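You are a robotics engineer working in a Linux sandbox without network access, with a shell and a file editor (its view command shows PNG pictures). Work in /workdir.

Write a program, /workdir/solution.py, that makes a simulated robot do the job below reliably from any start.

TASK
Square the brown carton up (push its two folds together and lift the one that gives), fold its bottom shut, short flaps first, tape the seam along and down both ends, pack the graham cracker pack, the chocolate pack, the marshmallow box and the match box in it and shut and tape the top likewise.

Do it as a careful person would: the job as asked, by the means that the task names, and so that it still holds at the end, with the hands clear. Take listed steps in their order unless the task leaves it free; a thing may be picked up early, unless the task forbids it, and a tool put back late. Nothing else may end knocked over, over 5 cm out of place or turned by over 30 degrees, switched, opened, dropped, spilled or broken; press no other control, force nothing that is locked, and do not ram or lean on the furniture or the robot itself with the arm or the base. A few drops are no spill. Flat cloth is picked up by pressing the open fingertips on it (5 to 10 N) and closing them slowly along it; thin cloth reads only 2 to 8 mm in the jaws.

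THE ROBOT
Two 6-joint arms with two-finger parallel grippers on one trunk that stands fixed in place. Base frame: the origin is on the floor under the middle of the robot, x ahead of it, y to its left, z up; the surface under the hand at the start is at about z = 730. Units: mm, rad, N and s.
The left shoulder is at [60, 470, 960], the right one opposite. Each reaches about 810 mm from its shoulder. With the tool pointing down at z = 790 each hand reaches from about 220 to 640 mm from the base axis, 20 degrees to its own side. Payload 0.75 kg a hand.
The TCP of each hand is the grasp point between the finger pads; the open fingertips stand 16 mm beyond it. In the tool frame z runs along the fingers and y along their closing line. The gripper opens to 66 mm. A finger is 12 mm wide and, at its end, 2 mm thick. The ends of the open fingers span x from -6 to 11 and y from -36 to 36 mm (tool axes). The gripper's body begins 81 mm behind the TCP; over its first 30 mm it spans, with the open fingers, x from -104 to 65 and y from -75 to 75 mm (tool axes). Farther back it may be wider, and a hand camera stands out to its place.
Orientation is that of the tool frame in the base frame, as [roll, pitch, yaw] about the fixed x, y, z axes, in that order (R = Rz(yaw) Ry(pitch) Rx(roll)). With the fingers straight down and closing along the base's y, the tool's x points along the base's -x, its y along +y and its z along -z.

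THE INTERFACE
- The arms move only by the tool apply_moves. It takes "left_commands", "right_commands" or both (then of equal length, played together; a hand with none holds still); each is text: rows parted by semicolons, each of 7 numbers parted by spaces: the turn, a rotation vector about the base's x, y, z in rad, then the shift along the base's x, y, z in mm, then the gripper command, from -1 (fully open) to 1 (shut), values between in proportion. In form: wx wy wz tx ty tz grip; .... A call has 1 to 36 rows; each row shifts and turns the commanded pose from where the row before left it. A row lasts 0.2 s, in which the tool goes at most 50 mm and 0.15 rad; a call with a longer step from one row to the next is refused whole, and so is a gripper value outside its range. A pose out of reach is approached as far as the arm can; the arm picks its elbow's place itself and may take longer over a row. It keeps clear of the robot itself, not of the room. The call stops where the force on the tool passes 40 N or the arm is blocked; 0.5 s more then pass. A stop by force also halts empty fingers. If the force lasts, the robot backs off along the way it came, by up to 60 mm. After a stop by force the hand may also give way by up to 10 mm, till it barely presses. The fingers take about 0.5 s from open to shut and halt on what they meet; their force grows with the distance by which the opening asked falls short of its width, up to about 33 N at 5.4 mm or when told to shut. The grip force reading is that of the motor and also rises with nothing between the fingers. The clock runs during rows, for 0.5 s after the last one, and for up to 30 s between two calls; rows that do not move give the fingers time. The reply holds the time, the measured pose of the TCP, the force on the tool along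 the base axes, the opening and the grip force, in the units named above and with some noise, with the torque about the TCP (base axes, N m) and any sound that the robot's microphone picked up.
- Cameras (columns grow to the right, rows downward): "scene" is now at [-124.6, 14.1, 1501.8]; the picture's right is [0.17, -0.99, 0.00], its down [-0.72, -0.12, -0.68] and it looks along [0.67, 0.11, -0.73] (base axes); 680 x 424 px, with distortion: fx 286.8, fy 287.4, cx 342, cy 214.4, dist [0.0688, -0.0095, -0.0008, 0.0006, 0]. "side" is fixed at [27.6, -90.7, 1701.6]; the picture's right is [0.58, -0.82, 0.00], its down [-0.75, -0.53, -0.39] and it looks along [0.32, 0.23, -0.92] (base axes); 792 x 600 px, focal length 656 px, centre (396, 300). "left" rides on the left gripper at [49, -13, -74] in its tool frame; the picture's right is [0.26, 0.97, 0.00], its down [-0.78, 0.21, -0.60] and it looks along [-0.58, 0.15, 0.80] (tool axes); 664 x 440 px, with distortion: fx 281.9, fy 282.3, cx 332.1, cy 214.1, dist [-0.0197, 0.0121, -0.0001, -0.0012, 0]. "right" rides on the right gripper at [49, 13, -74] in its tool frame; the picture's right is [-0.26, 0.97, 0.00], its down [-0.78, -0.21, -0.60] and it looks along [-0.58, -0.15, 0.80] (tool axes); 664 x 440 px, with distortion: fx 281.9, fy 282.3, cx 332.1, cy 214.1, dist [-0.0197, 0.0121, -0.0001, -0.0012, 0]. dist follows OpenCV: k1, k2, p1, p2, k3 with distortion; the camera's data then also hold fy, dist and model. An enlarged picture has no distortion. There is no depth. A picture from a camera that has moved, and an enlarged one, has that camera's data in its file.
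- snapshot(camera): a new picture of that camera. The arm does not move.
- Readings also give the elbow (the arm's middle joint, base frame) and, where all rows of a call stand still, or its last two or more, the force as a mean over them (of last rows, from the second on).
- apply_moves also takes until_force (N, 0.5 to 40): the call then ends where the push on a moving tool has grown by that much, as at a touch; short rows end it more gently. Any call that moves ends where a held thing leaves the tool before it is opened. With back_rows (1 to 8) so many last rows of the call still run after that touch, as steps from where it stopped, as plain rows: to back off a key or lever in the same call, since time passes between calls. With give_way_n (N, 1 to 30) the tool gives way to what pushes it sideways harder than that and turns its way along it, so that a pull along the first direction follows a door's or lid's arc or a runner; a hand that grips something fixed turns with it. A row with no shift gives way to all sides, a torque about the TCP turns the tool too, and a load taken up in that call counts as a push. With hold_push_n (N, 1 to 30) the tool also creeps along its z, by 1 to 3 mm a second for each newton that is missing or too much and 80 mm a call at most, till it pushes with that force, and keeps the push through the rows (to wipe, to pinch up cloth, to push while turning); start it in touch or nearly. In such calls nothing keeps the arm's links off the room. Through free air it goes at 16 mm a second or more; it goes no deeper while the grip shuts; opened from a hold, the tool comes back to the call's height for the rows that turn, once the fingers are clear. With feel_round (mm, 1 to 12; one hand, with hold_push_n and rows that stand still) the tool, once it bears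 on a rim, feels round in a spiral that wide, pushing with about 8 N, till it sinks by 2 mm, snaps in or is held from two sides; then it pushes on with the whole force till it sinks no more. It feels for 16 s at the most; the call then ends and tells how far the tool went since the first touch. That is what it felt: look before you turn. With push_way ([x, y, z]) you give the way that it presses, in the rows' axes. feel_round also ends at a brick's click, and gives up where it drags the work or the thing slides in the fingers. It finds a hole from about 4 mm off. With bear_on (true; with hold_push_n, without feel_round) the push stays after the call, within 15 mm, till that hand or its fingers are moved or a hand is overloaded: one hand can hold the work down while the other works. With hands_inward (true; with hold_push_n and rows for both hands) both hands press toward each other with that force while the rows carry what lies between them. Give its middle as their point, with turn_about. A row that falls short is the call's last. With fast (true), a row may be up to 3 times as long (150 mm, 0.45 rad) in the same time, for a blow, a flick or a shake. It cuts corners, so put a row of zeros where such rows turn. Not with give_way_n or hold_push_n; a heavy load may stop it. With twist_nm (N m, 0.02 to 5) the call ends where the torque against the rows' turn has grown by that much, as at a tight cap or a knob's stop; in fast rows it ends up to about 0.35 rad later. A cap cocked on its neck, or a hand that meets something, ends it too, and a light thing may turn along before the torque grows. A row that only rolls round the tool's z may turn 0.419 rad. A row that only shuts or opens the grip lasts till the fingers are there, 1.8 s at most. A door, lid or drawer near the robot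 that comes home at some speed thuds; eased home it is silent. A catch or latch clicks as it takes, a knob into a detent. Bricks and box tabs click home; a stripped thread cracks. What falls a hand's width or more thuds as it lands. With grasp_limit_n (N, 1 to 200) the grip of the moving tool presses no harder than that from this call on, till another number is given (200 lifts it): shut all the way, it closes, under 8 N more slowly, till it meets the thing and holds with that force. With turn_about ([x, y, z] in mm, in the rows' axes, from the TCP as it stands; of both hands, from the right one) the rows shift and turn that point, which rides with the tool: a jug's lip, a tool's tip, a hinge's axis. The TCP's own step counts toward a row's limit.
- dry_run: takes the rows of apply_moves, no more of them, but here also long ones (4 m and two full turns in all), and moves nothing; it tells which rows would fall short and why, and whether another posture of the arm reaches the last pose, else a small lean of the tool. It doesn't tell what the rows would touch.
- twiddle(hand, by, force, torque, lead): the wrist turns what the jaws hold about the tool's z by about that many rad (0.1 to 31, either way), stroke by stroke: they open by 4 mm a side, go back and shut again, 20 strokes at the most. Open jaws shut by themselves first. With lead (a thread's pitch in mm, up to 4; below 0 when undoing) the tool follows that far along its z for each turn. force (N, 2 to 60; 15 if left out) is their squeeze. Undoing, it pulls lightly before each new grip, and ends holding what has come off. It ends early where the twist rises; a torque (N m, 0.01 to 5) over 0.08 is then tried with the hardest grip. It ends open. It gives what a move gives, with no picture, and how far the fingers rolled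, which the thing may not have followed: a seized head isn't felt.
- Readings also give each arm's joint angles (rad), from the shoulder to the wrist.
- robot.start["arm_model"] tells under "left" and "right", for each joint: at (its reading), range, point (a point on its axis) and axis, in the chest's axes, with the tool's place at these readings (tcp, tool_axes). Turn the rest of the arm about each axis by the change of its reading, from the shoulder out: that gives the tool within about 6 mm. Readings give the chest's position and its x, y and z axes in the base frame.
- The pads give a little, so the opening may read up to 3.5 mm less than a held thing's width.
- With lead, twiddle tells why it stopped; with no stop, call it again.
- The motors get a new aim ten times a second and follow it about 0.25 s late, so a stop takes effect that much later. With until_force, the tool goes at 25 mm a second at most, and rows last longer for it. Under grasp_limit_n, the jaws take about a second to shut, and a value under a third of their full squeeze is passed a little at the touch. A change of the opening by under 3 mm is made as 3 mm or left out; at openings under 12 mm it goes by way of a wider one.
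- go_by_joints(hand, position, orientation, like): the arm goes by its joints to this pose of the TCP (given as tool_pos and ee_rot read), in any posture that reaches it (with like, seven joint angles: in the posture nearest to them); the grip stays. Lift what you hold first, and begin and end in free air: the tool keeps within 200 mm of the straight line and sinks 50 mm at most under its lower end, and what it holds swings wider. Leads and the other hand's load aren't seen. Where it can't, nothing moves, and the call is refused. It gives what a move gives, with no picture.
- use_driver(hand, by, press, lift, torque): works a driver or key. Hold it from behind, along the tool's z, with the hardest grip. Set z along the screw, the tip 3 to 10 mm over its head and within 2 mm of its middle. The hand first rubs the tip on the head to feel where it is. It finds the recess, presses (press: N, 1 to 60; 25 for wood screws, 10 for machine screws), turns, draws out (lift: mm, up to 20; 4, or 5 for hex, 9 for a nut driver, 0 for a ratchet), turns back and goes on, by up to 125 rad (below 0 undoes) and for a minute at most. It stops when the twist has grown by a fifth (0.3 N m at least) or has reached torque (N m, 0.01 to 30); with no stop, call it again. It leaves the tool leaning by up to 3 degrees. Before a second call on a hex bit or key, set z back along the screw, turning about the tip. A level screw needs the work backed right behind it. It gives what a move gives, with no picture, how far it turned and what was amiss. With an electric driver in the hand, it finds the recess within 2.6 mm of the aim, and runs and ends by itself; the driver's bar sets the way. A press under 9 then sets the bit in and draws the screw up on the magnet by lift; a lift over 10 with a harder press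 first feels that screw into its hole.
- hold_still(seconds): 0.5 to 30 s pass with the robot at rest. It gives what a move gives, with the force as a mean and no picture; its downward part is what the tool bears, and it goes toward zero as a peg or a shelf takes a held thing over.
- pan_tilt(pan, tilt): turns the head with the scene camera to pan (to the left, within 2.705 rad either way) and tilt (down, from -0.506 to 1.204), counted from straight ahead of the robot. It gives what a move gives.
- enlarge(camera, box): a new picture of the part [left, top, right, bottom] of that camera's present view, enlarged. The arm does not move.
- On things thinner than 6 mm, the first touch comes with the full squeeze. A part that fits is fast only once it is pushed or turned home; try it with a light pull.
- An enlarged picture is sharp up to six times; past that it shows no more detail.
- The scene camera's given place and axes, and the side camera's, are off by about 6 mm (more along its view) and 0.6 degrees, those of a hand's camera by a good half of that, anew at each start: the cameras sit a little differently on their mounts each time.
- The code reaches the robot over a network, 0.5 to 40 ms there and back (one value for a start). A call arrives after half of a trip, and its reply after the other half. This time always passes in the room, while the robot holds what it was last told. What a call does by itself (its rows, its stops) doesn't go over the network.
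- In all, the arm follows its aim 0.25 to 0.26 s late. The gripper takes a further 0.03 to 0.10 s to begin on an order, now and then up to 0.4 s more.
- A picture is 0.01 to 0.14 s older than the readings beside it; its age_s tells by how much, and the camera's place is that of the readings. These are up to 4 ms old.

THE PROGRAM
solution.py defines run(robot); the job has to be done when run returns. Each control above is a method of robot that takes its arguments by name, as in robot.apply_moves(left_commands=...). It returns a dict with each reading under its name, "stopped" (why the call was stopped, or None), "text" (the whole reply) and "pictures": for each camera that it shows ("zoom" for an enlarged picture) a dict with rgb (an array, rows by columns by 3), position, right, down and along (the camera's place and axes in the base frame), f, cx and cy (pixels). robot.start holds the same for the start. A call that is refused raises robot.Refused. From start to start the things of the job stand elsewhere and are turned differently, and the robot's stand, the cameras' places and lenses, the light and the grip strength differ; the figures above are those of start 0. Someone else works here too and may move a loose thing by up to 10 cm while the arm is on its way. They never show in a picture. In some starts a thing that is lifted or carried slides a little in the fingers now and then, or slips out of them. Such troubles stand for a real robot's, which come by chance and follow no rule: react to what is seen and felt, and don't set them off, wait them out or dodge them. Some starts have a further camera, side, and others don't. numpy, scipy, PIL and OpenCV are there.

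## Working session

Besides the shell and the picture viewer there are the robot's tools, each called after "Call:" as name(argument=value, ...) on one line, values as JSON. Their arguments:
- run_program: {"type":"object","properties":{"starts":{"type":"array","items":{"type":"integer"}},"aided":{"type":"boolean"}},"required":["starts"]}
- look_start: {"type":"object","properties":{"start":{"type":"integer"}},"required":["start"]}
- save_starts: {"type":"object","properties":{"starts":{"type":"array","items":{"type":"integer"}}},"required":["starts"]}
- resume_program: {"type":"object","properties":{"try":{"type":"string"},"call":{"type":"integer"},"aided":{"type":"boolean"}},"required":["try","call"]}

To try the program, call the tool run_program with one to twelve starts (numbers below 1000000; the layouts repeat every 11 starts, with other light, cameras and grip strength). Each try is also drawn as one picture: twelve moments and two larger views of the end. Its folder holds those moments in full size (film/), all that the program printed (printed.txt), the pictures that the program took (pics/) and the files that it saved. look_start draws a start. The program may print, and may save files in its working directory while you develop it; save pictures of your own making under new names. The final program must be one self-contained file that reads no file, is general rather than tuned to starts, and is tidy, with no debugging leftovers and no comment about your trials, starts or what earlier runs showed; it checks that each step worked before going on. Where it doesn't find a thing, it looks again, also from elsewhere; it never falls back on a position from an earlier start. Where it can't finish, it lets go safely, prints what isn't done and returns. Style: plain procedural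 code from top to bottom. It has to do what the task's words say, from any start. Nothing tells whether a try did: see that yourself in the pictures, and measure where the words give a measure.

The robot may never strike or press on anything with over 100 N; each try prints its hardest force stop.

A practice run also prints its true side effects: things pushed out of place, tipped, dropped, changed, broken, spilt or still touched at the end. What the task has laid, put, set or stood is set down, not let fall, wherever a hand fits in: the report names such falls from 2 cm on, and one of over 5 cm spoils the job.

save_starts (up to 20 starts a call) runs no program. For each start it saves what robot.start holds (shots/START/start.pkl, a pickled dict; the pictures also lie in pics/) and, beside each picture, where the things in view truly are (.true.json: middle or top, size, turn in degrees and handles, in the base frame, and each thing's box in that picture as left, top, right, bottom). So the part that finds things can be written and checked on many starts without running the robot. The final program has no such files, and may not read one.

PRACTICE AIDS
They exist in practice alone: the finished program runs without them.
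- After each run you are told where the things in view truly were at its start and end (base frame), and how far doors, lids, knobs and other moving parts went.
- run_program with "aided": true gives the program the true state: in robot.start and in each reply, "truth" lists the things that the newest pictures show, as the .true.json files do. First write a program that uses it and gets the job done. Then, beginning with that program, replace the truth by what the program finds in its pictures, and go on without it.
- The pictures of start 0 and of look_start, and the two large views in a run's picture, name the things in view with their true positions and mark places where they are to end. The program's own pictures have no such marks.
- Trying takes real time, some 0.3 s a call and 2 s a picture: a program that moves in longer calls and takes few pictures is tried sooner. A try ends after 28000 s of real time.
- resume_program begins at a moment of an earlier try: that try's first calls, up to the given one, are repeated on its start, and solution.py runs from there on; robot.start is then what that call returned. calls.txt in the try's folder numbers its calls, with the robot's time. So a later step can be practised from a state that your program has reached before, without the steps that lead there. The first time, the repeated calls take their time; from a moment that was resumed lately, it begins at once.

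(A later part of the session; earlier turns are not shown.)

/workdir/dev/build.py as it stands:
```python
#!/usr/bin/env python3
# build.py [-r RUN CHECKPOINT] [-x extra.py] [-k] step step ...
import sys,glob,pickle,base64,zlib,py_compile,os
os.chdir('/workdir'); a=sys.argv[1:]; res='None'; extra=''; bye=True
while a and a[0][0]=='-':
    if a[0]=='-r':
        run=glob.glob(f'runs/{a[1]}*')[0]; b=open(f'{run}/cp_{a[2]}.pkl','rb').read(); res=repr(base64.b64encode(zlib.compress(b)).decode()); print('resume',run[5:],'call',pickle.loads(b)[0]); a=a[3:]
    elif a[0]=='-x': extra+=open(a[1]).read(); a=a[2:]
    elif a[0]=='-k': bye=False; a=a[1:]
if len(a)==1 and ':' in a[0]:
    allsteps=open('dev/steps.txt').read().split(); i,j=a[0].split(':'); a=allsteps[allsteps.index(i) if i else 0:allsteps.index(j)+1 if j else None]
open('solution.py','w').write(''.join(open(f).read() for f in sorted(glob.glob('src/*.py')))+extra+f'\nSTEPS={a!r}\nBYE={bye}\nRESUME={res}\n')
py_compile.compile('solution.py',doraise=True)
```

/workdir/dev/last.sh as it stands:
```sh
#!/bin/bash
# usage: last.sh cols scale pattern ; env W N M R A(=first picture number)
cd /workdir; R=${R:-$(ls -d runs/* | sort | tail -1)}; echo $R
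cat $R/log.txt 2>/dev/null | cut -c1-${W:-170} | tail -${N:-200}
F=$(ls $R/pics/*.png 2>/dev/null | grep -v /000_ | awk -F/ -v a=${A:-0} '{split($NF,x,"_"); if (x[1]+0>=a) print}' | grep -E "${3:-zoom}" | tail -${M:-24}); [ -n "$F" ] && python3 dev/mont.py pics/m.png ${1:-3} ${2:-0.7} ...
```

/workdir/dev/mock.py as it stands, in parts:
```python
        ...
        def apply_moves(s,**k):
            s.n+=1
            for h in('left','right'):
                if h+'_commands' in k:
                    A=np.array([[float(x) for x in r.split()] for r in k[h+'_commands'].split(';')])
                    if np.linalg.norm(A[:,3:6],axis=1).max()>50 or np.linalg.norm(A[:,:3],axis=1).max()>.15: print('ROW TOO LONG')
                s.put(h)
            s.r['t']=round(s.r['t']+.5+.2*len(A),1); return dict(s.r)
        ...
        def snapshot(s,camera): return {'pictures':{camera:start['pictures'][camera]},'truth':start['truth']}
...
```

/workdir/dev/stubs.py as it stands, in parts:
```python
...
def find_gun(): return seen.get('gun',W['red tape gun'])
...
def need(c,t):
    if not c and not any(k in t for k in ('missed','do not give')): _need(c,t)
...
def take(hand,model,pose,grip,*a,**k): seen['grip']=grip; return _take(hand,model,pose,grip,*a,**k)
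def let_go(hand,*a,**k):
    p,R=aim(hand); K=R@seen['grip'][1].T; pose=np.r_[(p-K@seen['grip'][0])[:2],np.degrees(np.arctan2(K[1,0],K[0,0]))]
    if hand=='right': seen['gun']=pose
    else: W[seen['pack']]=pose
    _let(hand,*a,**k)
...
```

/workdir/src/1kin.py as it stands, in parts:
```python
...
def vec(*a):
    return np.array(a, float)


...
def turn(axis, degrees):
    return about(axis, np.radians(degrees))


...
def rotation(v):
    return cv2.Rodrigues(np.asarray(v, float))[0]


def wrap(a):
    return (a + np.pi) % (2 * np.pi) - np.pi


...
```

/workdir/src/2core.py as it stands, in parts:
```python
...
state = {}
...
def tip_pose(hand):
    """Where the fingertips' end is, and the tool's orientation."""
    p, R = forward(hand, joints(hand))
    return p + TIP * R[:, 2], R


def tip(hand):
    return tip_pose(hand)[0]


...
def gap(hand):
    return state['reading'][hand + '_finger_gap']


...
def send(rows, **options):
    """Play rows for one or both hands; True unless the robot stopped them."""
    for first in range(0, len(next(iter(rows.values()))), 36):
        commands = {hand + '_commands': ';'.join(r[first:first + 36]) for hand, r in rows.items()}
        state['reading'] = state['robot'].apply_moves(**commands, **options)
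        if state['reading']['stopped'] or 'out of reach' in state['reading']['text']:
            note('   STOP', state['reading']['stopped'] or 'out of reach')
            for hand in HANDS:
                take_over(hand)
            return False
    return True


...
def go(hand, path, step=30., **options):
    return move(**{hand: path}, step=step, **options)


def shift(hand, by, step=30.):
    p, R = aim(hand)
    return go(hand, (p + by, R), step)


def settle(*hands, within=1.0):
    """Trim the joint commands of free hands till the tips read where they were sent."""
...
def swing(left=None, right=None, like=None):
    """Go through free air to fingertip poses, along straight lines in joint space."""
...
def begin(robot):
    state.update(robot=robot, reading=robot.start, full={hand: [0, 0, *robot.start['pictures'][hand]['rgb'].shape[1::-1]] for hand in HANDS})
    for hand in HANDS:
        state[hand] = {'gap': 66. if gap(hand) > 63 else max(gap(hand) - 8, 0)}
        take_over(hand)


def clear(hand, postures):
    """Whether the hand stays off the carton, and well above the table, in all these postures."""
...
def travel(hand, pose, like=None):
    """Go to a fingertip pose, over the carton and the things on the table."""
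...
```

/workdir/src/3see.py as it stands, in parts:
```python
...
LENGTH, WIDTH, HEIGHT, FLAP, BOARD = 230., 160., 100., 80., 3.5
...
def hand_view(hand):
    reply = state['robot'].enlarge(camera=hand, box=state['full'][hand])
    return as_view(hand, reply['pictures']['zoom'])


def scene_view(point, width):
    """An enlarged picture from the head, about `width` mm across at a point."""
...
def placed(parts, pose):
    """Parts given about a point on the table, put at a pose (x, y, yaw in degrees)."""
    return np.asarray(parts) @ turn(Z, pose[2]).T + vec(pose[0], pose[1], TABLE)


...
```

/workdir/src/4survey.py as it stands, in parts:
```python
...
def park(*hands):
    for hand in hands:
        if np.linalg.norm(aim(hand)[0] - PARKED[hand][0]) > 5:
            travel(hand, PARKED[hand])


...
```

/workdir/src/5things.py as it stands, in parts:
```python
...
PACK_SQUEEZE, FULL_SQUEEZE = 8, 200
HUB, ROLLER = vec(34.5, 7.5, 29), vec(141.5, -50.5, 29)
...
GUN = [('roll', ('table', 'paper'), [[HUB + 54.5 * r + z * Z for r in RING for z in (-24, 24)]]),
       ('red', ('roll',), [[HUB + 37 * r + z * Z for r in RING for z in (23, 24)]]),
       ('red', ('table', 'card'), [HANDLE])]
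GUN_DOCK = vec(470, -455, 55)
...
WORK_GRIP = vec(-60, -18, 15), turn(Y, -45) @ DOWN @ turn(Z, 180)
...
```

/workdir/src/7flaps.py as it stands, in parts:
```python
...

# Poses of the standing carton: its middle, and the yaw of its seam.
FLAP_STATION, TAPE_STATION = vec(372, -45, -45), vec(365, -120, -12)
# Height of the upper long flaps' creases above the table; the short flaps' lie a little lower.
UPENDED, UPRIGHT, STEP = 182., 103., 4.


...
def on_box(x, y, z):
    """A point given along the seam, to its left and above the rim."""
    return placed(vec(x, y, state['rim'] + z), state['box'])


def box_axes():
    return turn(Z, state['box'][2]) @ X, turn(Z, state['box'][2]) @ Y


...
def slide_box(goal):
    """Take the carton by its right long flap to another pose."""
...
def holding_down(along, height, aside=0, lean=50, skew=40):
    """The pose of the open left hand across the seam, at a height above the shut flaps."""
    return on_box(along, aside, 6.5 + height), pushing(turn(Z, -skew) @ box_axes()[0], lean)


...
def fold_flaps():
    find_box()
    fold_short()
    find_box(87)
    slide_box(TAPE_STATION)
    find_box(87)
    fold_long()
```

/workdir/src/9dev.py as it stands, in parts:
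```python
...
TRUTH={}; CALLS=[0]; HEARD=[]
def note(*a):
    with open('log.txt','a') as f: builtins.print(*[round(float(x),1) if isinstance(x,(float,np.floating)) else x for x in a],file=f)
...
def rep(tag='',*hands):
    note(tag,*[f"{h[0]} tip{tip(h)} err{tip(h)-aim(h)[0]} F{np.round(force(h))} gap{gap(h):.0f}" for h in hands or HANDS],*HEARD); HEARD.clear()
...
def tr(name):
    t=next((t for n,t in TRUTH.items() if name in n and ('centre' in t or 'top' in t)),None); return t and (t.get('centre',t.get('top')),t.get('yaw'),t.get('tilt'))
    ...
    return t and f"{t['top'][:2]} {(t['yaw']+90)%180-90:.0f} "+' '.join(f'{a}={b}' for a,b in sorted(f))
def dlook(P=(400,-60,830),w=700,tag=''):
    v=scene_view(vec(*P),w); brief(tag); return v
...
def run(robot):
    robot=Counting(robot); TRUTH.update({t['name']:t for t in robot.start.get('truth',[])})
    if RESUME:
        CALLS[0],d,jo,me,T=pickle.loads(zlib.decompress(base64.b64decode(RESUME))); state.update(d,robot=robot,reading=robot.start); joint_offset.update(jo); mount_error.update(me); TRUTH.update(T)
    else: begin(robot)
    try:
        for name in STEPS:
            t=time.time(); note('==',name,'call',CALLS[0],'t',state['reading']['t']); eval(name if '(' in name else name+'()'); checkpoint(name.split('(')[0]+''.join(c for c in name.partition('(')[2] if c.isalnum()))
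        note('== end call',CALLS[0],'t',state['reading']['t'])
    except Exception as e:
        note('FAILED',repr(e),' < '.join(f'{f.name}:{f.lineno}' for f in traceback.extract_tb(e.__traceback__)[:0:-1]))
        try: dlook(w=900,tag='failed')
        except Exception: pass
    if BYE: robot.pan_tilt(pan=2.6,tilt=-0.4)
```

```bash
cd /workdir; cat dev/gn.py | head -60; cat dev/off.py
```

```text
def gun():
    return vec(474,-416,759),10
ROLLER=vec(141.5,-50.5,0); GRIP=vec(-54,-18,-19)
def gpose(roller,G): return roller+G@(GRIP-ROLLER),G@DOWN
def gatt(yaw,pitch,roll=90): return turn(Z,yaw)@turn(Y,pitch)@turn(X,roll)
def roller_now():
    p,R=tip_pose('right'); return p+R@DOWN@(ROLLER-GRIP)
def on_nose(xy,G):
    c=abs(G[2,2]); return gpose(vec(*xy[:2],TABLE+29*c+12*np.sqrt(1-c*c)),G)
def gun_in_tool():
    t=truth('red tape gun')
    if not t: return log('no gun')
    p,R=tip_pose('right'); G=R@DOWN
    c=G.T@(vec(*t['centre'])-p)+GRIP; s=f'gun centre off (gun axes) {c}'
    if 'handles' in t: s+=f" handle off {G.T@(vec(*t['handles'][0])-p)+GRIP-vec(-94,-18,0)}"
    log(s,'tilt',t['tilt'],'yaw',t['yaw'])
def take_gun():
    swing(right=(vec(400,-400,950),DOWN))
    c,yaw=gun(); Rg=turn(Z,yaw); ro=c+Rg@ROLLER; P,R=gpose(ro,Rg)
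    jaws(right=50)
    go('right',[(P+120*Z,R),(P+60*Z,R)]); go('right',(P,R),step=10); settle('right')
    jaws(right=0); rep('right')
    go('right',[on_nose(ro+t*vec(-20,40,0),gatt(yaw-(yaw+10)*t,40*t,90*t)) for t in np.linspace(0.1,1,10)],step=15); rep('right'); qs('right')
    dlook(ro+60*Z,170); gun_in_tool()
    return ro,yaw
from scipy.optimize import least_squares
def gun_true(G0):
    t=truth('red tape gun'); c=vec(*t['centre']); d=vec(*t['handles'][0])-c
    def res(v):
        G=Rotation.from_rotvec(v).as_matrix()@G0
        return np.r_[G@vec(-94,-18,0)-d,1.0*(np.degrees(np.arccos(G[2,2]))-t['tilt']),np.hypot(*G[:2,0])*(np.degrees(wrap(np.arctan2(G[1,0],G[0,0])-np.radians(t['yaw'])))),v*2]
    G=Rotation.from_rotvec(least_squares(res,np.zeros(3)).x).as_matrix()@G0
    return c+G@ROLLER,G
def calibrate():
    p,R=tip_pose('right')
    if MOCK(): state['inhand']=(DOWN@(ROLLER-GRIP),DOWN); return
    ro,G=gun_true(R@DOWN); state['inhand']=(R.T@(ro-p),R.T@G); log('inhand',state['inhand'][0]-DOWN@(ROLLER-GRIP),np.degrees(rotvec(DOWN@R.T@G)))
def gp(ro,G):
    r,T=state['inhand']; R=G@T.T; return ro-R@r,R
# offline access to the pictures of runs
import glob,json,pickle,os,sys,numpy as np
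from PIL import Image
os.chdir('/workdir')
exec(''.join(open(f).read() for f in sorted(glob.glob('src/*.py'))))
def note(*a): print(*[round(float(x),1) if isinstance(x,(float,np.floating)) else x for x in a])
def rundir(run): return sorted(glob.glob(f'runs/{run}*'))[0]
def index(run):
    out={}; f=rundir(run)+'/views.pkl'
    if os.path.exists(f):
        with open(f,'rb') as h:
            try:
                while True: r=pickle.load(h); out[r[0]]=r
            except EOFError: pass
    return out
def cal(run,cp):
    _,d,jo,me,T=pickle.load(open(f'{rundir(run)}/cp_{cp}.pkl','rb')); joint_offset.update(jo); mount_error.update(me); state.update(d); return T
def load(run,call,camera='scene'):
    ix=index(run); fs=sorted((f for f in glob.glob(f'{rundir(run)}/pics/*.png') if '/000_' not in f),key=lambda f:int(os.path.basename(f).split('_')[0]))
    ks=[k for k,r in ix.items() if r[1]]
    f=fs[len(fs)-len(ks)+ks.index(call)] if ix else glob.glob(f'{rundir(run)}/pics/{call:03d}_*.png')[0]; p=json.load(open(f[:-3]+'json')); p['rgb']=np.array(Image.open(f).convert('RGB'))
    r=index(run).get(call)
    if r: camera=r[1]; state['reading']=r[2]; state['now']=r[3]; TRUTH.update(r[3]); joint_offset.update(r[4]); mount_error.update(r[5]); state['held']=r[6]
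    return as_view(camera,p)
def draw(view,parts=(),rims=(),text=''):
    im=view['rgb'].copy()
    for part in parts:
        fl=project(view,np.asarray(part)).astype(np.float32); cv2.polylines(im,[np.round((cv2.convexHull(fl)-.5)*8).astype(np.int32)],True,(0,255,255),1,cv2.LINE_AA,3)
    for px in rims:
        for x,y in px: cv2.circle(im,(int(x),int(y)),1,(255,0,255),-1)
    cv2.putText(im,str(text),(4,14),0,.45,(255,255,0),1); return im
def sheet(ims,cols=3,scale=.8,out='pics/m.png'):
    ims=[cv2.resize(i,None,fx=scale,fy=scale,interpolation=cv2.INTER_AREA) for i in ims]; h=max(i.shape[0] for i in ims); w=max(i.shape[1] for i in ims)
    W=np.zeros((h*((len(ims)+cols-1)//cols),w*cols,3),np.uint8)
    for k,i in enumerate(ims): W[h*(k//cols):h*(k//cols)+i.shape[0],w*(k%cols):w*(k%cols)+i.shape[1]]=i
    Image.fromarray(W).save(out)
```

```bash
cd /workdir; ls runs | tail -30 | tr '\n' ' '; R=$(ls -d runs/063*); cat $R/log.txt 2>/dev/null | cut -c1-190 | head -70; ls $R/pics | grep png | tr '\n' ' '
```

```text
065_start10 066_start10 067_start10 068_start10 069_start10 070_start10 071_start10 072_start10 073_start10 074_start10 075_start10 076_start10 077_start10 078_start10 079_start10 080_start1 080_start4 080_start6 080_start8 081_start0 081_start5 081_start8 082_start0 082_start9 083_start0 083_start9 084_start0 084_start1 084_start8 085_start8    ASTRAY left [338.  -97.4 926.8] [ 1.7 -5.7 26.7]
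inhand (gun axes) roller off [-0.2 11.8 -0.9] turn [ 0.1 -0.  -0.1]
inhand (gun axes) roller off [ -9.4 -15.3  -5.1] turn [-1.7 -0.7 -1.3]
  q right [0.01, -0.08, 2.17, -2.04, -0.81, 0.8]
  roller [ 520. -350.  800.] [ 0.5 -0.1 -0.9]
  roller [ 683.8 -438.1  934.2] [ 0.7 -0.3 -0.6]
  roller [ 687.3 -570.6  975.2] [ 0.6 -0.6 -0.6]
  roller [ 606.1 -598.2  923.9] [ 0.3 -0.6 -0.7]
  roller [ 524.3 -493.9  878.8] [ 0.1 -0.4 -0.9]
  roller [ 465.6 -318.3  914. ] [ 0.2 -0.  -1. ]
  q right [0.07, -0.02, 1.59, 0.73, 1.28, -1.47]
inhand (gun axes) roller off [-2.7 -1.5  1.4] turn [ 0.9 -1.9 -0. ]
free roller 19 -4 -60 pitch 85 tq 0.16 F [ 8.  3. -3.] gap 21.9 [] ([356.0, -129.0], 168.0)
press5 roller 11 -7 -61 pitch 83 tq -0.20 F [ 9.  2. -2.] gap 21.9 [] ([356.0, -129.0], 168.0)
press-5 roller 10 -4 -61 pitch 82 tq -0.47 F [10.  1. -2.] gap 21.9 [] ([356.0, -129.0], 168.0)
press-15 roller 12 -5 -63 pitch 79 tq -0.55 F [11.  2. -2.] gap 22.1 [] ([356.0, -129.0], 168.0)
press-25 roller 9 -6 -63 pitch 77 tq -0.78 F [11.  2. -3.] gap 22.7 [] ([356.0, -129.0], 168.0)
up roller 10 -5 -56 pitch 76 tq -0.79 F [ 5. -1. -8.] gap 23.0 [] ([356.0, -129.0], 168.0)
up roller 10 -2 -49 pitch 76 tq -0.75 F [ 5. -1. -8.] gap 23.0 ['rip'] ([356.0, -129.0], 168.0)
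up roller 10 -2 -42 pitch 76 tq -0.81 F [ 4. -1. -7.] gap 23.0 [] ([356.0, -129.0], 168.0)
up roller 10 -2 -34 pitch 76 tq -0.73 F [ 4. -0. -7.] gap 23.0 ['rip'] ([356.0, -129.0], 168.0)
up roller 10 -2 -26 pitch 76 tq -0.68 F [ 4. -1. -8.] gap 23.0 [] ([356.0, -129.0], 168.0)
up roller 10 -2 -18 pitch 76 tq -0.68 F [ 3. -1. -7.] gap 23.0 [] ([356.0, -129.0], 168.0)
up roller 11 -1 -8 pitch 76 tq -0.66 F [-2. -3. -8.] gap 23.0 [] ([356.0, -129.0], 168.0)
inhand (gun axes) roller off [ 0.4  2.2 -4.7] turn [0.6 0.1 1.2]
above roller -5 7 19 pitch 79 tq 0.25 F [ 0.  1. -7.] gap 21.9 [] ([356.0, -129.0], 168.0)
down roller -9 4 12 pitch 79 tq 0.16 F [6. 3. 4.] gap 21.9 ['rip'] ([356.0, -129.0], 168.0)
top roller -65 3 11 pitch 79 tq 0.02 F [6. 2. 5.] gap 21.6 ['rip, rip'] ([356.0, -129.0], 168.0)
left off roller -67 3 12 pitch 79 tq 0.02 F [4. 2. 3.] gap 21.6 [] ([358.0, -124.0], 168.0)
top2 roller -229 5 12 pitch 64 tq -0.15 F [1. 2. 3.] gap 21.9 ['rip, rip'] ([356.0, -121.0], 168.0)
inhand (gun axes) roller off [-12.   -6.8 -15.9] turn [ 0.3  2.5 -0.7]
   ASTRAY left [ 393.  -136.1  934.6] [ 1.7 -7.3 42.1]
free roller -258 0 -5 pitch 22 tq 0.48 F [ 0.  1. -3.] gap 21.6 [] ([359.0, -120.0], 168.0)
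pressed roller -251 4 -12 pitch 25 tq 0.63 F [-6.  5. -5.] gap 21.9 [] ([359.0, -120.0], 168.0)
pressed roller -251 2 -25 pitch 29 tq 0.80 F [-7.  5. -5.] gap 23.0 [] ([359.0, -120.0], 168.0)
pressed roller -251 3 -30 pitch 31 tq 1.09 F [-9.  7. -5.] gap 23.5 ['rip'] ([359.0, -120.0], 168.0)
down roller -251 4 -41 pitch 32 tq 1.08 F [-8.  2. -2.] gap 23.8 [] ([359.0, -120.0], 168.0)
down roller -250 3 -48 pitch 31 tq 1.11 F [-7.  2. -2.] gap 23.8 ['rip'] ([359.0, -120.0], 168.0)
down roller -250 3 -56 pitch 31 tq 1.08 F [-7.  2. -1.] gap 23.8 [] ([359.0, -120.0], 168.0)
down roller -251 3 -65 pitch 32 tq 0.97 F [-7.  2. -1.] gap 23.8 [] ([359.0, -120.0], 168.0)
down roller -251 1 -74 pitch 32 tq 0.99 F [-7.  2. -2.] gap 23.8 [] ([359.0, -120.0], 168.0)
down roller -251 2 -82 pitch 32 tq 0.94 F [-6.  1. -1.] gap 23.8 [] ([359.0, -120.0], 168.0)
down roller -251 3 -91 pitch 32 tq 1.09 F [-9.  2. -2.] gap 23.8 [] ([359.0, -120.0], 168.0)
off roller -282 -5 -27 pitch 43 tq 0.25 F [-1. -1. -8.] gap 23.8 [] ([359.0, -120.0], 168.0)
away roller -281 -127 42 pitch 67 tq 0.23 F [-2.  3. -1.] gap 23.5 ['snap'] ([359.0, -120.0], 168.0)
228_zoom.png 239_scene.png 242_scene.png 248_scene.png 252_scene.png 254_scene.png 256_scene.png 258_scene.png 260_scene.png 262_scene.png 264_scene.png 266_scene.png 268_scene.png 270_scene.png 272_scene.png 274_scene.png 278_scene.png 279_scene.png 280_zoom.png 283_scene.png 285_scene.png 288_scene.png 291_scene.png 295_scene.png 300_scene.png 302_scene.png 304_scene.png 306_scene.png 308_scene.png 310_scene.png 312_scene.png 314_scene.png 316_scene.png 318_scene.png 320_scene.png 322_scene.png 324_zoom.png 
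```

```bash
cd /workdir; R=$(ls -d runs/063*); python3 dev/mont.py pics/m.png 2 1.0 $R/pics/280_zoom.png $R/pics/324_zoom.png $R/pics/239_scene.png $R/pics/302_scene.png; cat dev/mont.py
```

```text
import sys,glob,os
from PIL import Image, ImageDraw
# usage: mont.py out cols scale files...
out,cols,scale=sys.argv[1],int(sys.argv[2]),float(sys.argv[3]); fs=sys.argv[4:]
ims=[Image.open(f).convert('RGB') for f in fs]
ims=[i.resize((int(i.width*scale),int(i.height*scale)),Image.LANCZOS) if scale!=1 else i for i in ims]
w=max(i.width for i in ims);h=max(i.height for i in ims)
W=Image.new('RGB',(w*cols,h*((len(ims)+cols-1)//cols)))
for k,(i,f) in enumerate(zip(ims,fs)):
    ImageDraw.Draw(i).text((3,3),os.path.basename(f),fill=(255,255,0)); W.paste(i,(w*(k%cols),h*(k//cols)))
W.save(out)
```

View /workdir/pics/m.png

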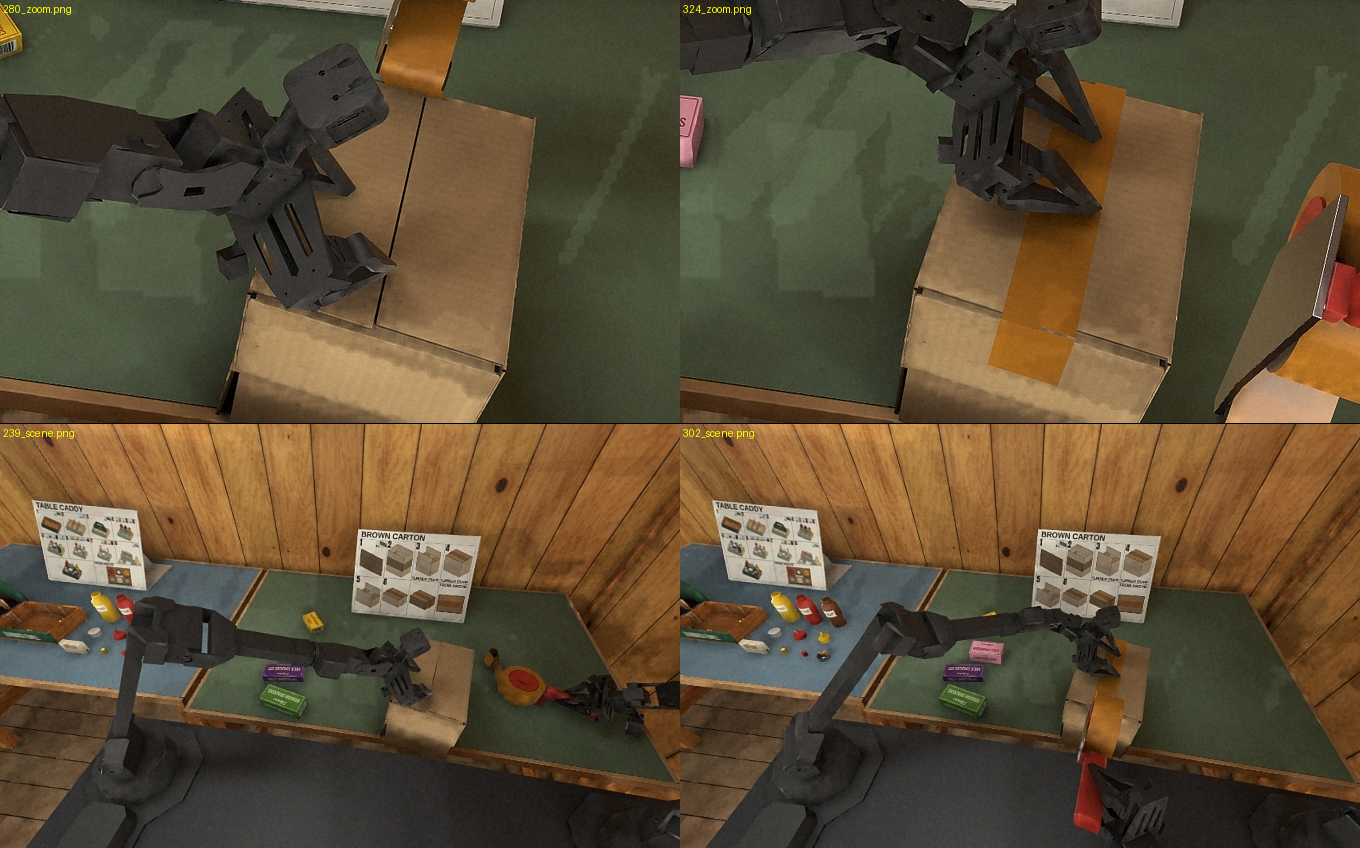

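```bash
cd /workdir; python3 - <<'E'
import re
s=open('src/2core.py').read()
s=s.replace("""        state['reading'] = state['robot'].apply_moves(**commands, **options)
""","""        state['reading'] = state['robot'].apply_moves(**commands, **options)
        state['rips'] += sum(line.count('rip') for line in state['reading']['text'].splitlines() if line.startswith('heard'))
""")
s=s.replace("state.update(robot=robot, reading=robot.start, full=","state.update(robot=robot, reading=robot.start, rips=0,\n                 full=")
open('src/2core.py','w').write(s)
s=open('src/9dev.py').read()
s=s.replace("state.update(d,robot=robot,reading=robot.start)","state.update(d,robot=robot,reading=robot.start); state.setdefault('rips',0)")
s=s.replace("def dlook(","""def true_gun():
    t=next((t for n,t in state.get('now',{}).items() if n.endswith('tape gun') and 'handles' in t),None)
    if not t: return None
    G0=tip_pose('right')[1]@state['held'][1].T; c=vec(*t['centre']); d=vec(*t['handles'][0])-c
    def res(v):
        G=rotation(v)@G0
        return np.r_[G@vec(-94,-18,0)-d,1.0*(np.degrees(np.arccos(G[2,2]))-t['tilt']),np.hypot(*G[:2,0])*(np.degrees(wrap(np.arctan2(G[1,0],G[0,0])-np.radians(t['yaw'])))),v*2]
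    G=rotation(least_squares(res,np.zeros(3)).x)@G0
    return c+G@(ROLLER-29*Z),G
def gunlog(tag,look=True):
    if look: state['robot'].snapshot(camera='scene')
    g=true_gun() if look else None; s,w=box_axes(); p,R=tip_pose('right'); G=R@state['held'][1].T; ro=p+G@(ROLLER-state['held'][0])
    t=TRUTH.get('brown carton inside'); B=on_box(0,0,2)
    f=lambda r,G:'%.0f %.0f %.0f p%.0f'%((r-B)@s,(r-B)@w,(r-B)[2],np.degrees(np.arctan2(-G[2,0],G[:,0]@s)))
    note('   ',tag,'read',f(ro,G),'true',g and f(*g),'tq %.2f'%(state['reading']['right_ft_torque']@w),'gap',gap('right'),'box',t and np.round(np.r_[(vec(*t['top'])-B)@s,(vec(*t['top'])-B)@w,(t['yaw']-state['box'][2]+90)%180-90]),*HEARD); HEARD.clear()
def dlook(""")
open('src/9dev.py','w').write(s)
s=open('src/7flaps.py').read()
s=s.replace("""FLAP_STATION, TAPE_STATION = vec(372, -45, -45), vec(365, -120, -12)
# Height of the upper long flaps' creases above the table; the short flaps' lie a little lower.
UPENDED, UPRIGHT, STEP = 182., 103., 4.
""","""FLAP_STATION = vec(372, -45, -45)
TAPE_STATION = {UPENDED: vec(365, -120, -12), UPRIGHT: vec(395, -120, -12)}
""").replace("""# Poses of the standing carton""","""# Height of the upper long flaps' creases above the table; the short flaps' lie a little lower.
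UPENDED, UPRIGHT, STEP = 182., 103., 4.
# Poses of the standing carton""").replace("slide_box(TAPE_STATION)","slide_box(TAPE_STATION[state['rim']])")
open('src/7flaps.py','w').write(s)
E
cat > src/8atape.py <<'E'


# ---------------------------------------------------------------- taping

END = LENGTH / 2 + BOARD
WRIST_UNDER = vec(0, 0, 0, -1.8, -0.8, -2.5)


def gun_attitude(yaw, pitch, roll=90):
    return turn(Z, yaw) @ turn(Y, pitch) @ turn(X, roll)


def wielding(roller, attitude):
    """The right hand's pose that puts the gun's roller at a place."""
    place, R = state['held']
    return roller + attitude @ (place - ROLLER), attitude @ R


def rolling(along, height, pitch, aside=0):
    """The right hand's pose with the roller at a place along the seam, and at a height above the shut flaps."""
    return wielding(on_box(along, aside, 2 + height), gun_attitude(state['box'][2], pitch))


def beside():
    return rolling(END + 25, UPENDED - state['rim'], 80, -170)


def on_nose(pose):
    """Poses that roll the gun up from lying at a pose till it stands on its roller, and lift it."""
    poses = []
    for part in np.linspace(0, 1, 11):
        attitude = gun_attitude(pose[2] - (pose[2] + 5) * part, 55 * part, 90 * part)
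        height = ROLLER[2] * abs(attitude[2, 2]) + 12 * np.hypot(*attitude[2, :2])
        poses.append(wielding(placed(np.r_[ROLLER[:2], height], pose), attitude))
    return poses + [wielding(vec(520, -350, 800), gun_attitude(-8, 60))]


def lift_gun():
    pose = take('right', GUN, find_gun(), WORK_GRIP, 22, FULL_SQUEEZE, WRIST_UNDER)
    state['held'] = WORK_GRIP
    note('   gun', pose, tr('tape gun')); hand_view('right')
    need(go('right', on_nose(pose), step=15) and swing(right=beside()), 'the tape gun slipped')


def lay_gun():
    go('right', beside())
    poses = on_nose(GUN_DOCK)[::-1]
    swing(right=poses[0], like=vec(0, 0, 0, -2, -0.8, 0.8))
    go('right', poses[1:], step=15)
    let_go('right')
    park('right')


def check_gun():
    settle('right', within=2)
    hand_view('right'); scene_view(tip('right') - 100 * Z, 450); gunlog('check')


def hold_box(along):
    """Press the carton down with the left hand, behind or before its middle."""
    lean, skew = (50, 40) if along < 0 else (55, 80)
    travel('left', holding_down(along, 70, 0, lean, skew))
    go('left', holding_down(along, 5, 0, lean, skew))
    go('left', holding_down(along, -22, 0, lean, skew), step=6)
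    rep('   holding', 'left')


def release_box():
    shift('left', 70 * Z)
    park('left')


def tape_far_end(more):
    go('right', [rolling(END + 25, 25, 85, -80), rolling(END + 25, 25, 85)], step=20)
    go('right', rolling(END + 22, -52, 85), step=8)
    settle('right', within=2)
    gunlog('free')
    go('right', rolling(END - 28 - more, -52, 85), step=4)
    gunlog('pressed')
    for height in range(-44, 0, 8):
        go('right', rolling(END - 28 - more, height, 85), step=4)
        gunlog('up', height % 16 == 4)
    go('right', [rolling(END + 20, -8, 85), rolling(END + 20, 22, 85), rolling(END - 8, 22, 80)], step=8)


def tape_top(start, end, more):
    for along in np.linspace(start, end, 1 + round((start - end) / 25)):
        go('right', rolling(along, 2 - more, 72.5 + along / 15), step=4)
        gunlog('top', along in (start, end))


def tape_near_end(more):
    pitch = 22 if state['rim'] == UPENDED else 26
    go('right', [rolling(-END + 6, 25, 65), rolling(-END - 28, 25, 45), rolling(-END - 28, 0, pitch)], step=8)
    check_gun()
    hold_box(30)
    go('right', rolling(-END - 20, -8, pitch), step=4)
    gunlog('free')
    for inward, height in ((-6, -2), (2, 6), (10 + more, 14 + more)):
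        go('right', rolling(-END + inward, height, pitch), step=4)
        gunlog('press')
    for height in range(6, -30, -8):
        go('right', rolling(-END + 10 + more, height + more, pitch), step=4)
        gunlog('down', height % 16 == 6)
    go('right', [rolling(-END - 28, -40, pitch + 3), rolling(-END - 28, 0, 35)], step=6)
    go('right', [rolling(-END - 28, 60, 45), rolling(-END - 28, 60, 60, -120)], step=12)


def tape_seam():
    lift_gun()
    check_gun()
    tape_far_end(0)
    check_gun()
    tape_top(END - 8, END - 70, 0)
    release_box()
    tape_top(END - 90, -END + 6, 0)
    tape_near_end(0)
    release_box()
    go('right', beside())
    gunlog('off')
    dlook(on_box(0, 0, 0), 450, 'taped')
    lay_gun()
E
python3 dev/build.py survey make_room square stand_up fold_flaps tape_seam "stands(FLAP_STATION,UPRIGHT)" fold_flaps tape_seam; cat >> dev/stubs.py <<'E'
def true_gun(): return None
E
python3 -W ignore dev/mock.py 8
```

```text
8 ["FAILED Trouble('a pose is out of reach') move:267 < go:272 < fold_long:1066 < fold_flaps:1081 < <module>:1"] 192 moves 531.8 s
   tight: fold_short/r r588 j0.27 d204;
```

```bash
cd /workdir; python3 -W ignore dev/mock.py 8 v | grep -E "==|unreach|FAILED|tight" | cut -c1-200; sed -n 1066p solution.py
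```

```text
8 ["FAILED Trouble('a pose is out of reach') move:267 < go:272 < fold_long:1066 < fold_flaps:1081 < <module>:1"] 192 moves 531.8 s
== survey call 2 t 0.0
== make_room call 54 t 109.8
== square call 72 t 131.2
== stand_up call 100 t 199.6
== fold_flaps call 112 t 233.8
== tape_seam call 150 t 312.6
== stands(FLAP_STATION,UPRIGHT) call 240 t 464.6
== fold_flaps call 240 t 464.6
FAILED Trouble('a pose is out of reach') move:267 < go:272 < fold_long:1066 < fold_flaps:1081 < <module>:1
   tight: fold_short/r r588 j0.27 d204;
    go('left', holding_down(-45, 75, 25))
```

```bash
cd /workdir; python3 dev/build.py -r 085_start8 fold_flaps tape_seam; python3 -W ignore dev/mock.py 8
```

```text
resume 085_start8 call 213
8 ["FAILED Trouble('a pose is out of reach') travel:378 < take:706 < take:23 < lift_gun:1120 < tape_seam:1191 < <module>:1"] 2 moves 7.2 s
   tight:
```

```bash
cd /workdir; echo "if 'gun home' in state: seen['gun']=GUN_DOCK" >> dev/stubs.py; python3 -W ignore dev/mock.py 8
```

```text
8 ok 60 moves 152.0 s
   tight:
```

Call:
resume_program(try="085_start8", call=213, aided=true)

```text
start 8: the program ran to its end; ended at 585 s after 122 calls; force stops 0; side effects: none; picture: runs/086_start8/film.png
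truly, at the start (base frame, mm): brown carton middle [370.0, 19.0, 732.0], turned -68.0 degrees; graham cracker pack middle [284.0, 259.0, 750.0], turned -86.0 degrees; brown carton inside top [329.0, 2.0, 813.0], turned -68.0 degrees; chocolate pack middle [372.0, 323.0, 743.0], turned -87.0 degrees; marshmallow box middle [504.0, 303.0, 751.0], turned -97.0 degrees; match box middle [601.0, 321.0, 743.0], turned -47.0 degrees; brown carton left bottom flap middle [276.0, 18.0, 738.0], turned to 0.0 degrees (shut 90.0, open 0.0); brown carton front bottom flap middle [286.0, -16.0, 732.0], turned to 0.0 degrees (shut 90.0, open 0.0); brown carton left top flap middle [438.0, 85.0, 738.0], turned to 0.0 degrees (shut 90.0, open 0.0); brown carton left wall middle [357.0, 51.0, 738.0], turned to 2.0 degrees (shut 90.0, open 0.0); brown carton back bottom flap middle [347.0, -164.0, 741.0], turned to 0.0 degrees (shut 90.0, open 0.0); brown carton back wall middle [431.0, -129.0, 741.0], turned to 178.0 degrees (shut 90.0, open 0.0); brown carton front top flap middle [455.0, 54.0, 732.0], turned to 0.0 degrees (shut 90.0, open 0.0); brown carton back top flap middle [516.0, -94.0, 741.0], turned to 0.0 degrees (shut 90.0, open 0.0)
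truly, at the end (base frame, mm): brown carton middle [370.0, -41.0, 861.0], turned 171.0 degrees; graham cracker pack middle [284.0, 259.0, 750.0], turned -86.0 degrees; brown carton inside top [356.0, -122.0, 906.0], turned 171.0 degrees; chocolate pack middle [372.0, 323.0, 743.0], turned -87.0 degrees; marshmallow box middle [504.0, 303.0, 751.0], turned -97.0 degrees; match box middle [601.0, 321.0, 743.0], turned -47.0 degrees; red tape gun middle [474.0, -455.0, 759.0], turned 56.0 degrees
truly, parts that move: brown carton left bottom flap turns from 90 (shut) to 0 (open) degrees: 0 at the start, 0 to 144.1 on the way, 90 at the end; brown carton front bottom flap turns from 90 (shut) to 0 (open) degrees: 0 at the start, 0 to 90.3 on the way, 90.3 at the end; brown carton left top flap turns from 90 (shut) to 0 (open) degrees: 0 at the start, 0 to 0 on the way, 0 at the end; brown carton left wall turns from 90 (shut) to 0 (open) degrees: 2 at the start, 2 to 93 on the way, 89.8 at the end; brown carton back bottom flap turns from 90 (shut) to 0 (open) degrees: 0 at the start, -15.6 to 90.3 on the way, 90.3 at the end; brown carton back wall turns from 90 (shut) to 0 (open) degrees: 178 at the start, 87 to 178 on the way, 90.2 at the end; brown carton front top flap turns from 90 (shut) to 0 (open) degrees: 0 at the start, -1.2 to 3.1 on the way, 2.1 at the end; brown carton back top flap turns from 90 (shut) to 0 (open) degrees: 0 at the start, -1.4 to 2.6 on the way, -0.4 at the end
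```

```bash
cd /workdir; W=200 dev/last.sh 4 0.55
```

```text
runs/086_start8
== tape_seam call 213 t 405.7
   locate scene red [ 465.3 -457.8   56.4] [0.4 0.4 0.4] 401 [93.  1.]
   locate right red [ 469.7 -451.5   55.2] [0.5 0.4 0.2] 199 [74.  1.]
   locate right red [ 467.1 -456.1   55.5] [0.5 0.4 0.5] 168 [76.  0.]
   locate right red [ 467.3 -456.4   56.4] [0.5 0.3 0.5] 162 [73.  0.]
   took r tip[ 448.3 -515.   745. ] err[-0.7  1.3  0. ] F[ 1. -0.  0.] gap22
   gun [ 467.3 -456.4   56.4] ([469.0, -459.0, 759.0], 55.0, 0)
    check read 141 -170 -1 p80 true 139 -172 0 p81 tq 0.19 gap 21.8 box [ 7. -1.  6.]
    free read 140 0 -53 p85 true 137 -1 -50 p86 tq -0.02 gap 21.8 box [7. 0. 6.]
    pressed read 108 -8 -56 p82 true 130 3 -54 p76 tq -0.95 gap 22.9 box [ 1. -3.  4.] rip
    up read 106 -8 -45 p83 true 129 3 -44 p77 tq -0.93 gap 22.9 box [-1. -5.  3.]
    up read 106 -7 -40 p83 true None tq -1.04 gap 22.9 box [-1. -5.  3.] rip
    up read 106 -7 -31 p83 true 128 5 -30 p77 tq -0.96 gap 22.9 box [-1. -5.  3.]
    up read 106 -7 -22 p82 true None tq -1.07 gap 22.9 box [-1. -5.  3.]
    up read 106 -8 -14 p83 true 130 4 -12 p76 tq -0.91 gap 22.9 box [-1. -5.  3.] rip
    up read 106 -8 -7 p83 true None tq -0.90 gap 22.9 box [-1. -5.  3.]
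    check read 109 -1 20 p80 true 112 12 21 p80 tq 0.26 gap 21.8 box [-1. -5.  3.]
    top read 116 0 7 p79 true 120 11 7 p78 tq -0.11 gap 21.8 box [-1. -5.  3.]
    top read 100 -6 6 p75 true None tq -0.86 gap 22.4 box [-1. -5.  3.] rip
    top read 55 2 12 p74 true 65 12 12 p72 tq -0.19 gap 22.0 box [-1. -5.  3.] rip
    top read 35 2 11 p73 true 43 12 12 p71 tq -0.25 gap 21.8 box [-1. -5.  3.] rip
    top read 12 1 11 p72 true None tq -0.24 gap 21.8 box [-1. -5.  3.] rip
    top read -10 2 11 p69 true None tq -0.34 gap 21.8 box [-1. -5.  3.] rip
    top read -34 1 10 p68 true None tq -0.42 gap 21.8 box [-1. -5.  3.] rip, rip
    top read -57 -1 10 p66 true None tq -0.56 gap 22.0 box [-1. -5.  3.] rip
    top read -79 -1 9 p65 true None tq -0.54 gap 21.8 box [-1. -5.  3.] rip
    top read -103 -0 9 p63 true -93 6 12 p61 tq -0.45 gap 22.0 box [-1. -5.  3.] rip
    check read -146 0 -1 p22 true -145 8 -3 p23 tq 0.37 gap 21.8 box [-1. -5.  3.]
   holding l tip[ 385.  -132.2  919.6] err[-1.5 -5.5 23.1] F[ 1.  0. 13.] gap66
    free read -139 -1 -8 p23 true -139 8 -10 p24 tq 0.37 gap 21.8 box [-1. -5.  3.]
    press read -131 1 -6 p23 true -133 10 -12 p25 tq 0.74 gap 21.8 box [-1. -5.  3.]
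    press read -126 3 -2 p24 true -133 11 -15 p29 tq 1.01 gap 22.2 box [-1. -5.  3.]
    press read -121 4 3 p25 true -133 14 -15 p31 tq 1.32 gap 22.9 box [-0. -5.  3.]
    down read -120 3 -4 p24 true -132 12 -21 p31 tq 1.17 gap 23.1 box [-0. -5.  3.]
    down read -120 3 -11 p24 true None tq 1.10 gap 23.1 box [-0. -5.  3.]
    down read -120 4 -20 p24 true -132 12 -38 p31 tq 1.18 gap 23.1 box [-0. -5.  3.]
    down read -120 4 -28 p24 true None tq 1.09 gap 23.1 box [-0. -5.  3.]
    down read -120 5 -36 p24 true -132 13 -55 p31 tq 1.07 gap 23.1 box [-0. -5.  3.]
    off read 140 -176 -8 p81 true 130 -164 -10 p84 tq 0.06 gap 22.0 box [-1. -2.  3.] snap
   T taped C[370, -41, 861] yaw171 tilt90 lbf=90 bbf=90 lw=90 fbf=90 rbf=90
   STOP out of reach
== end call 334 t 581.9
```

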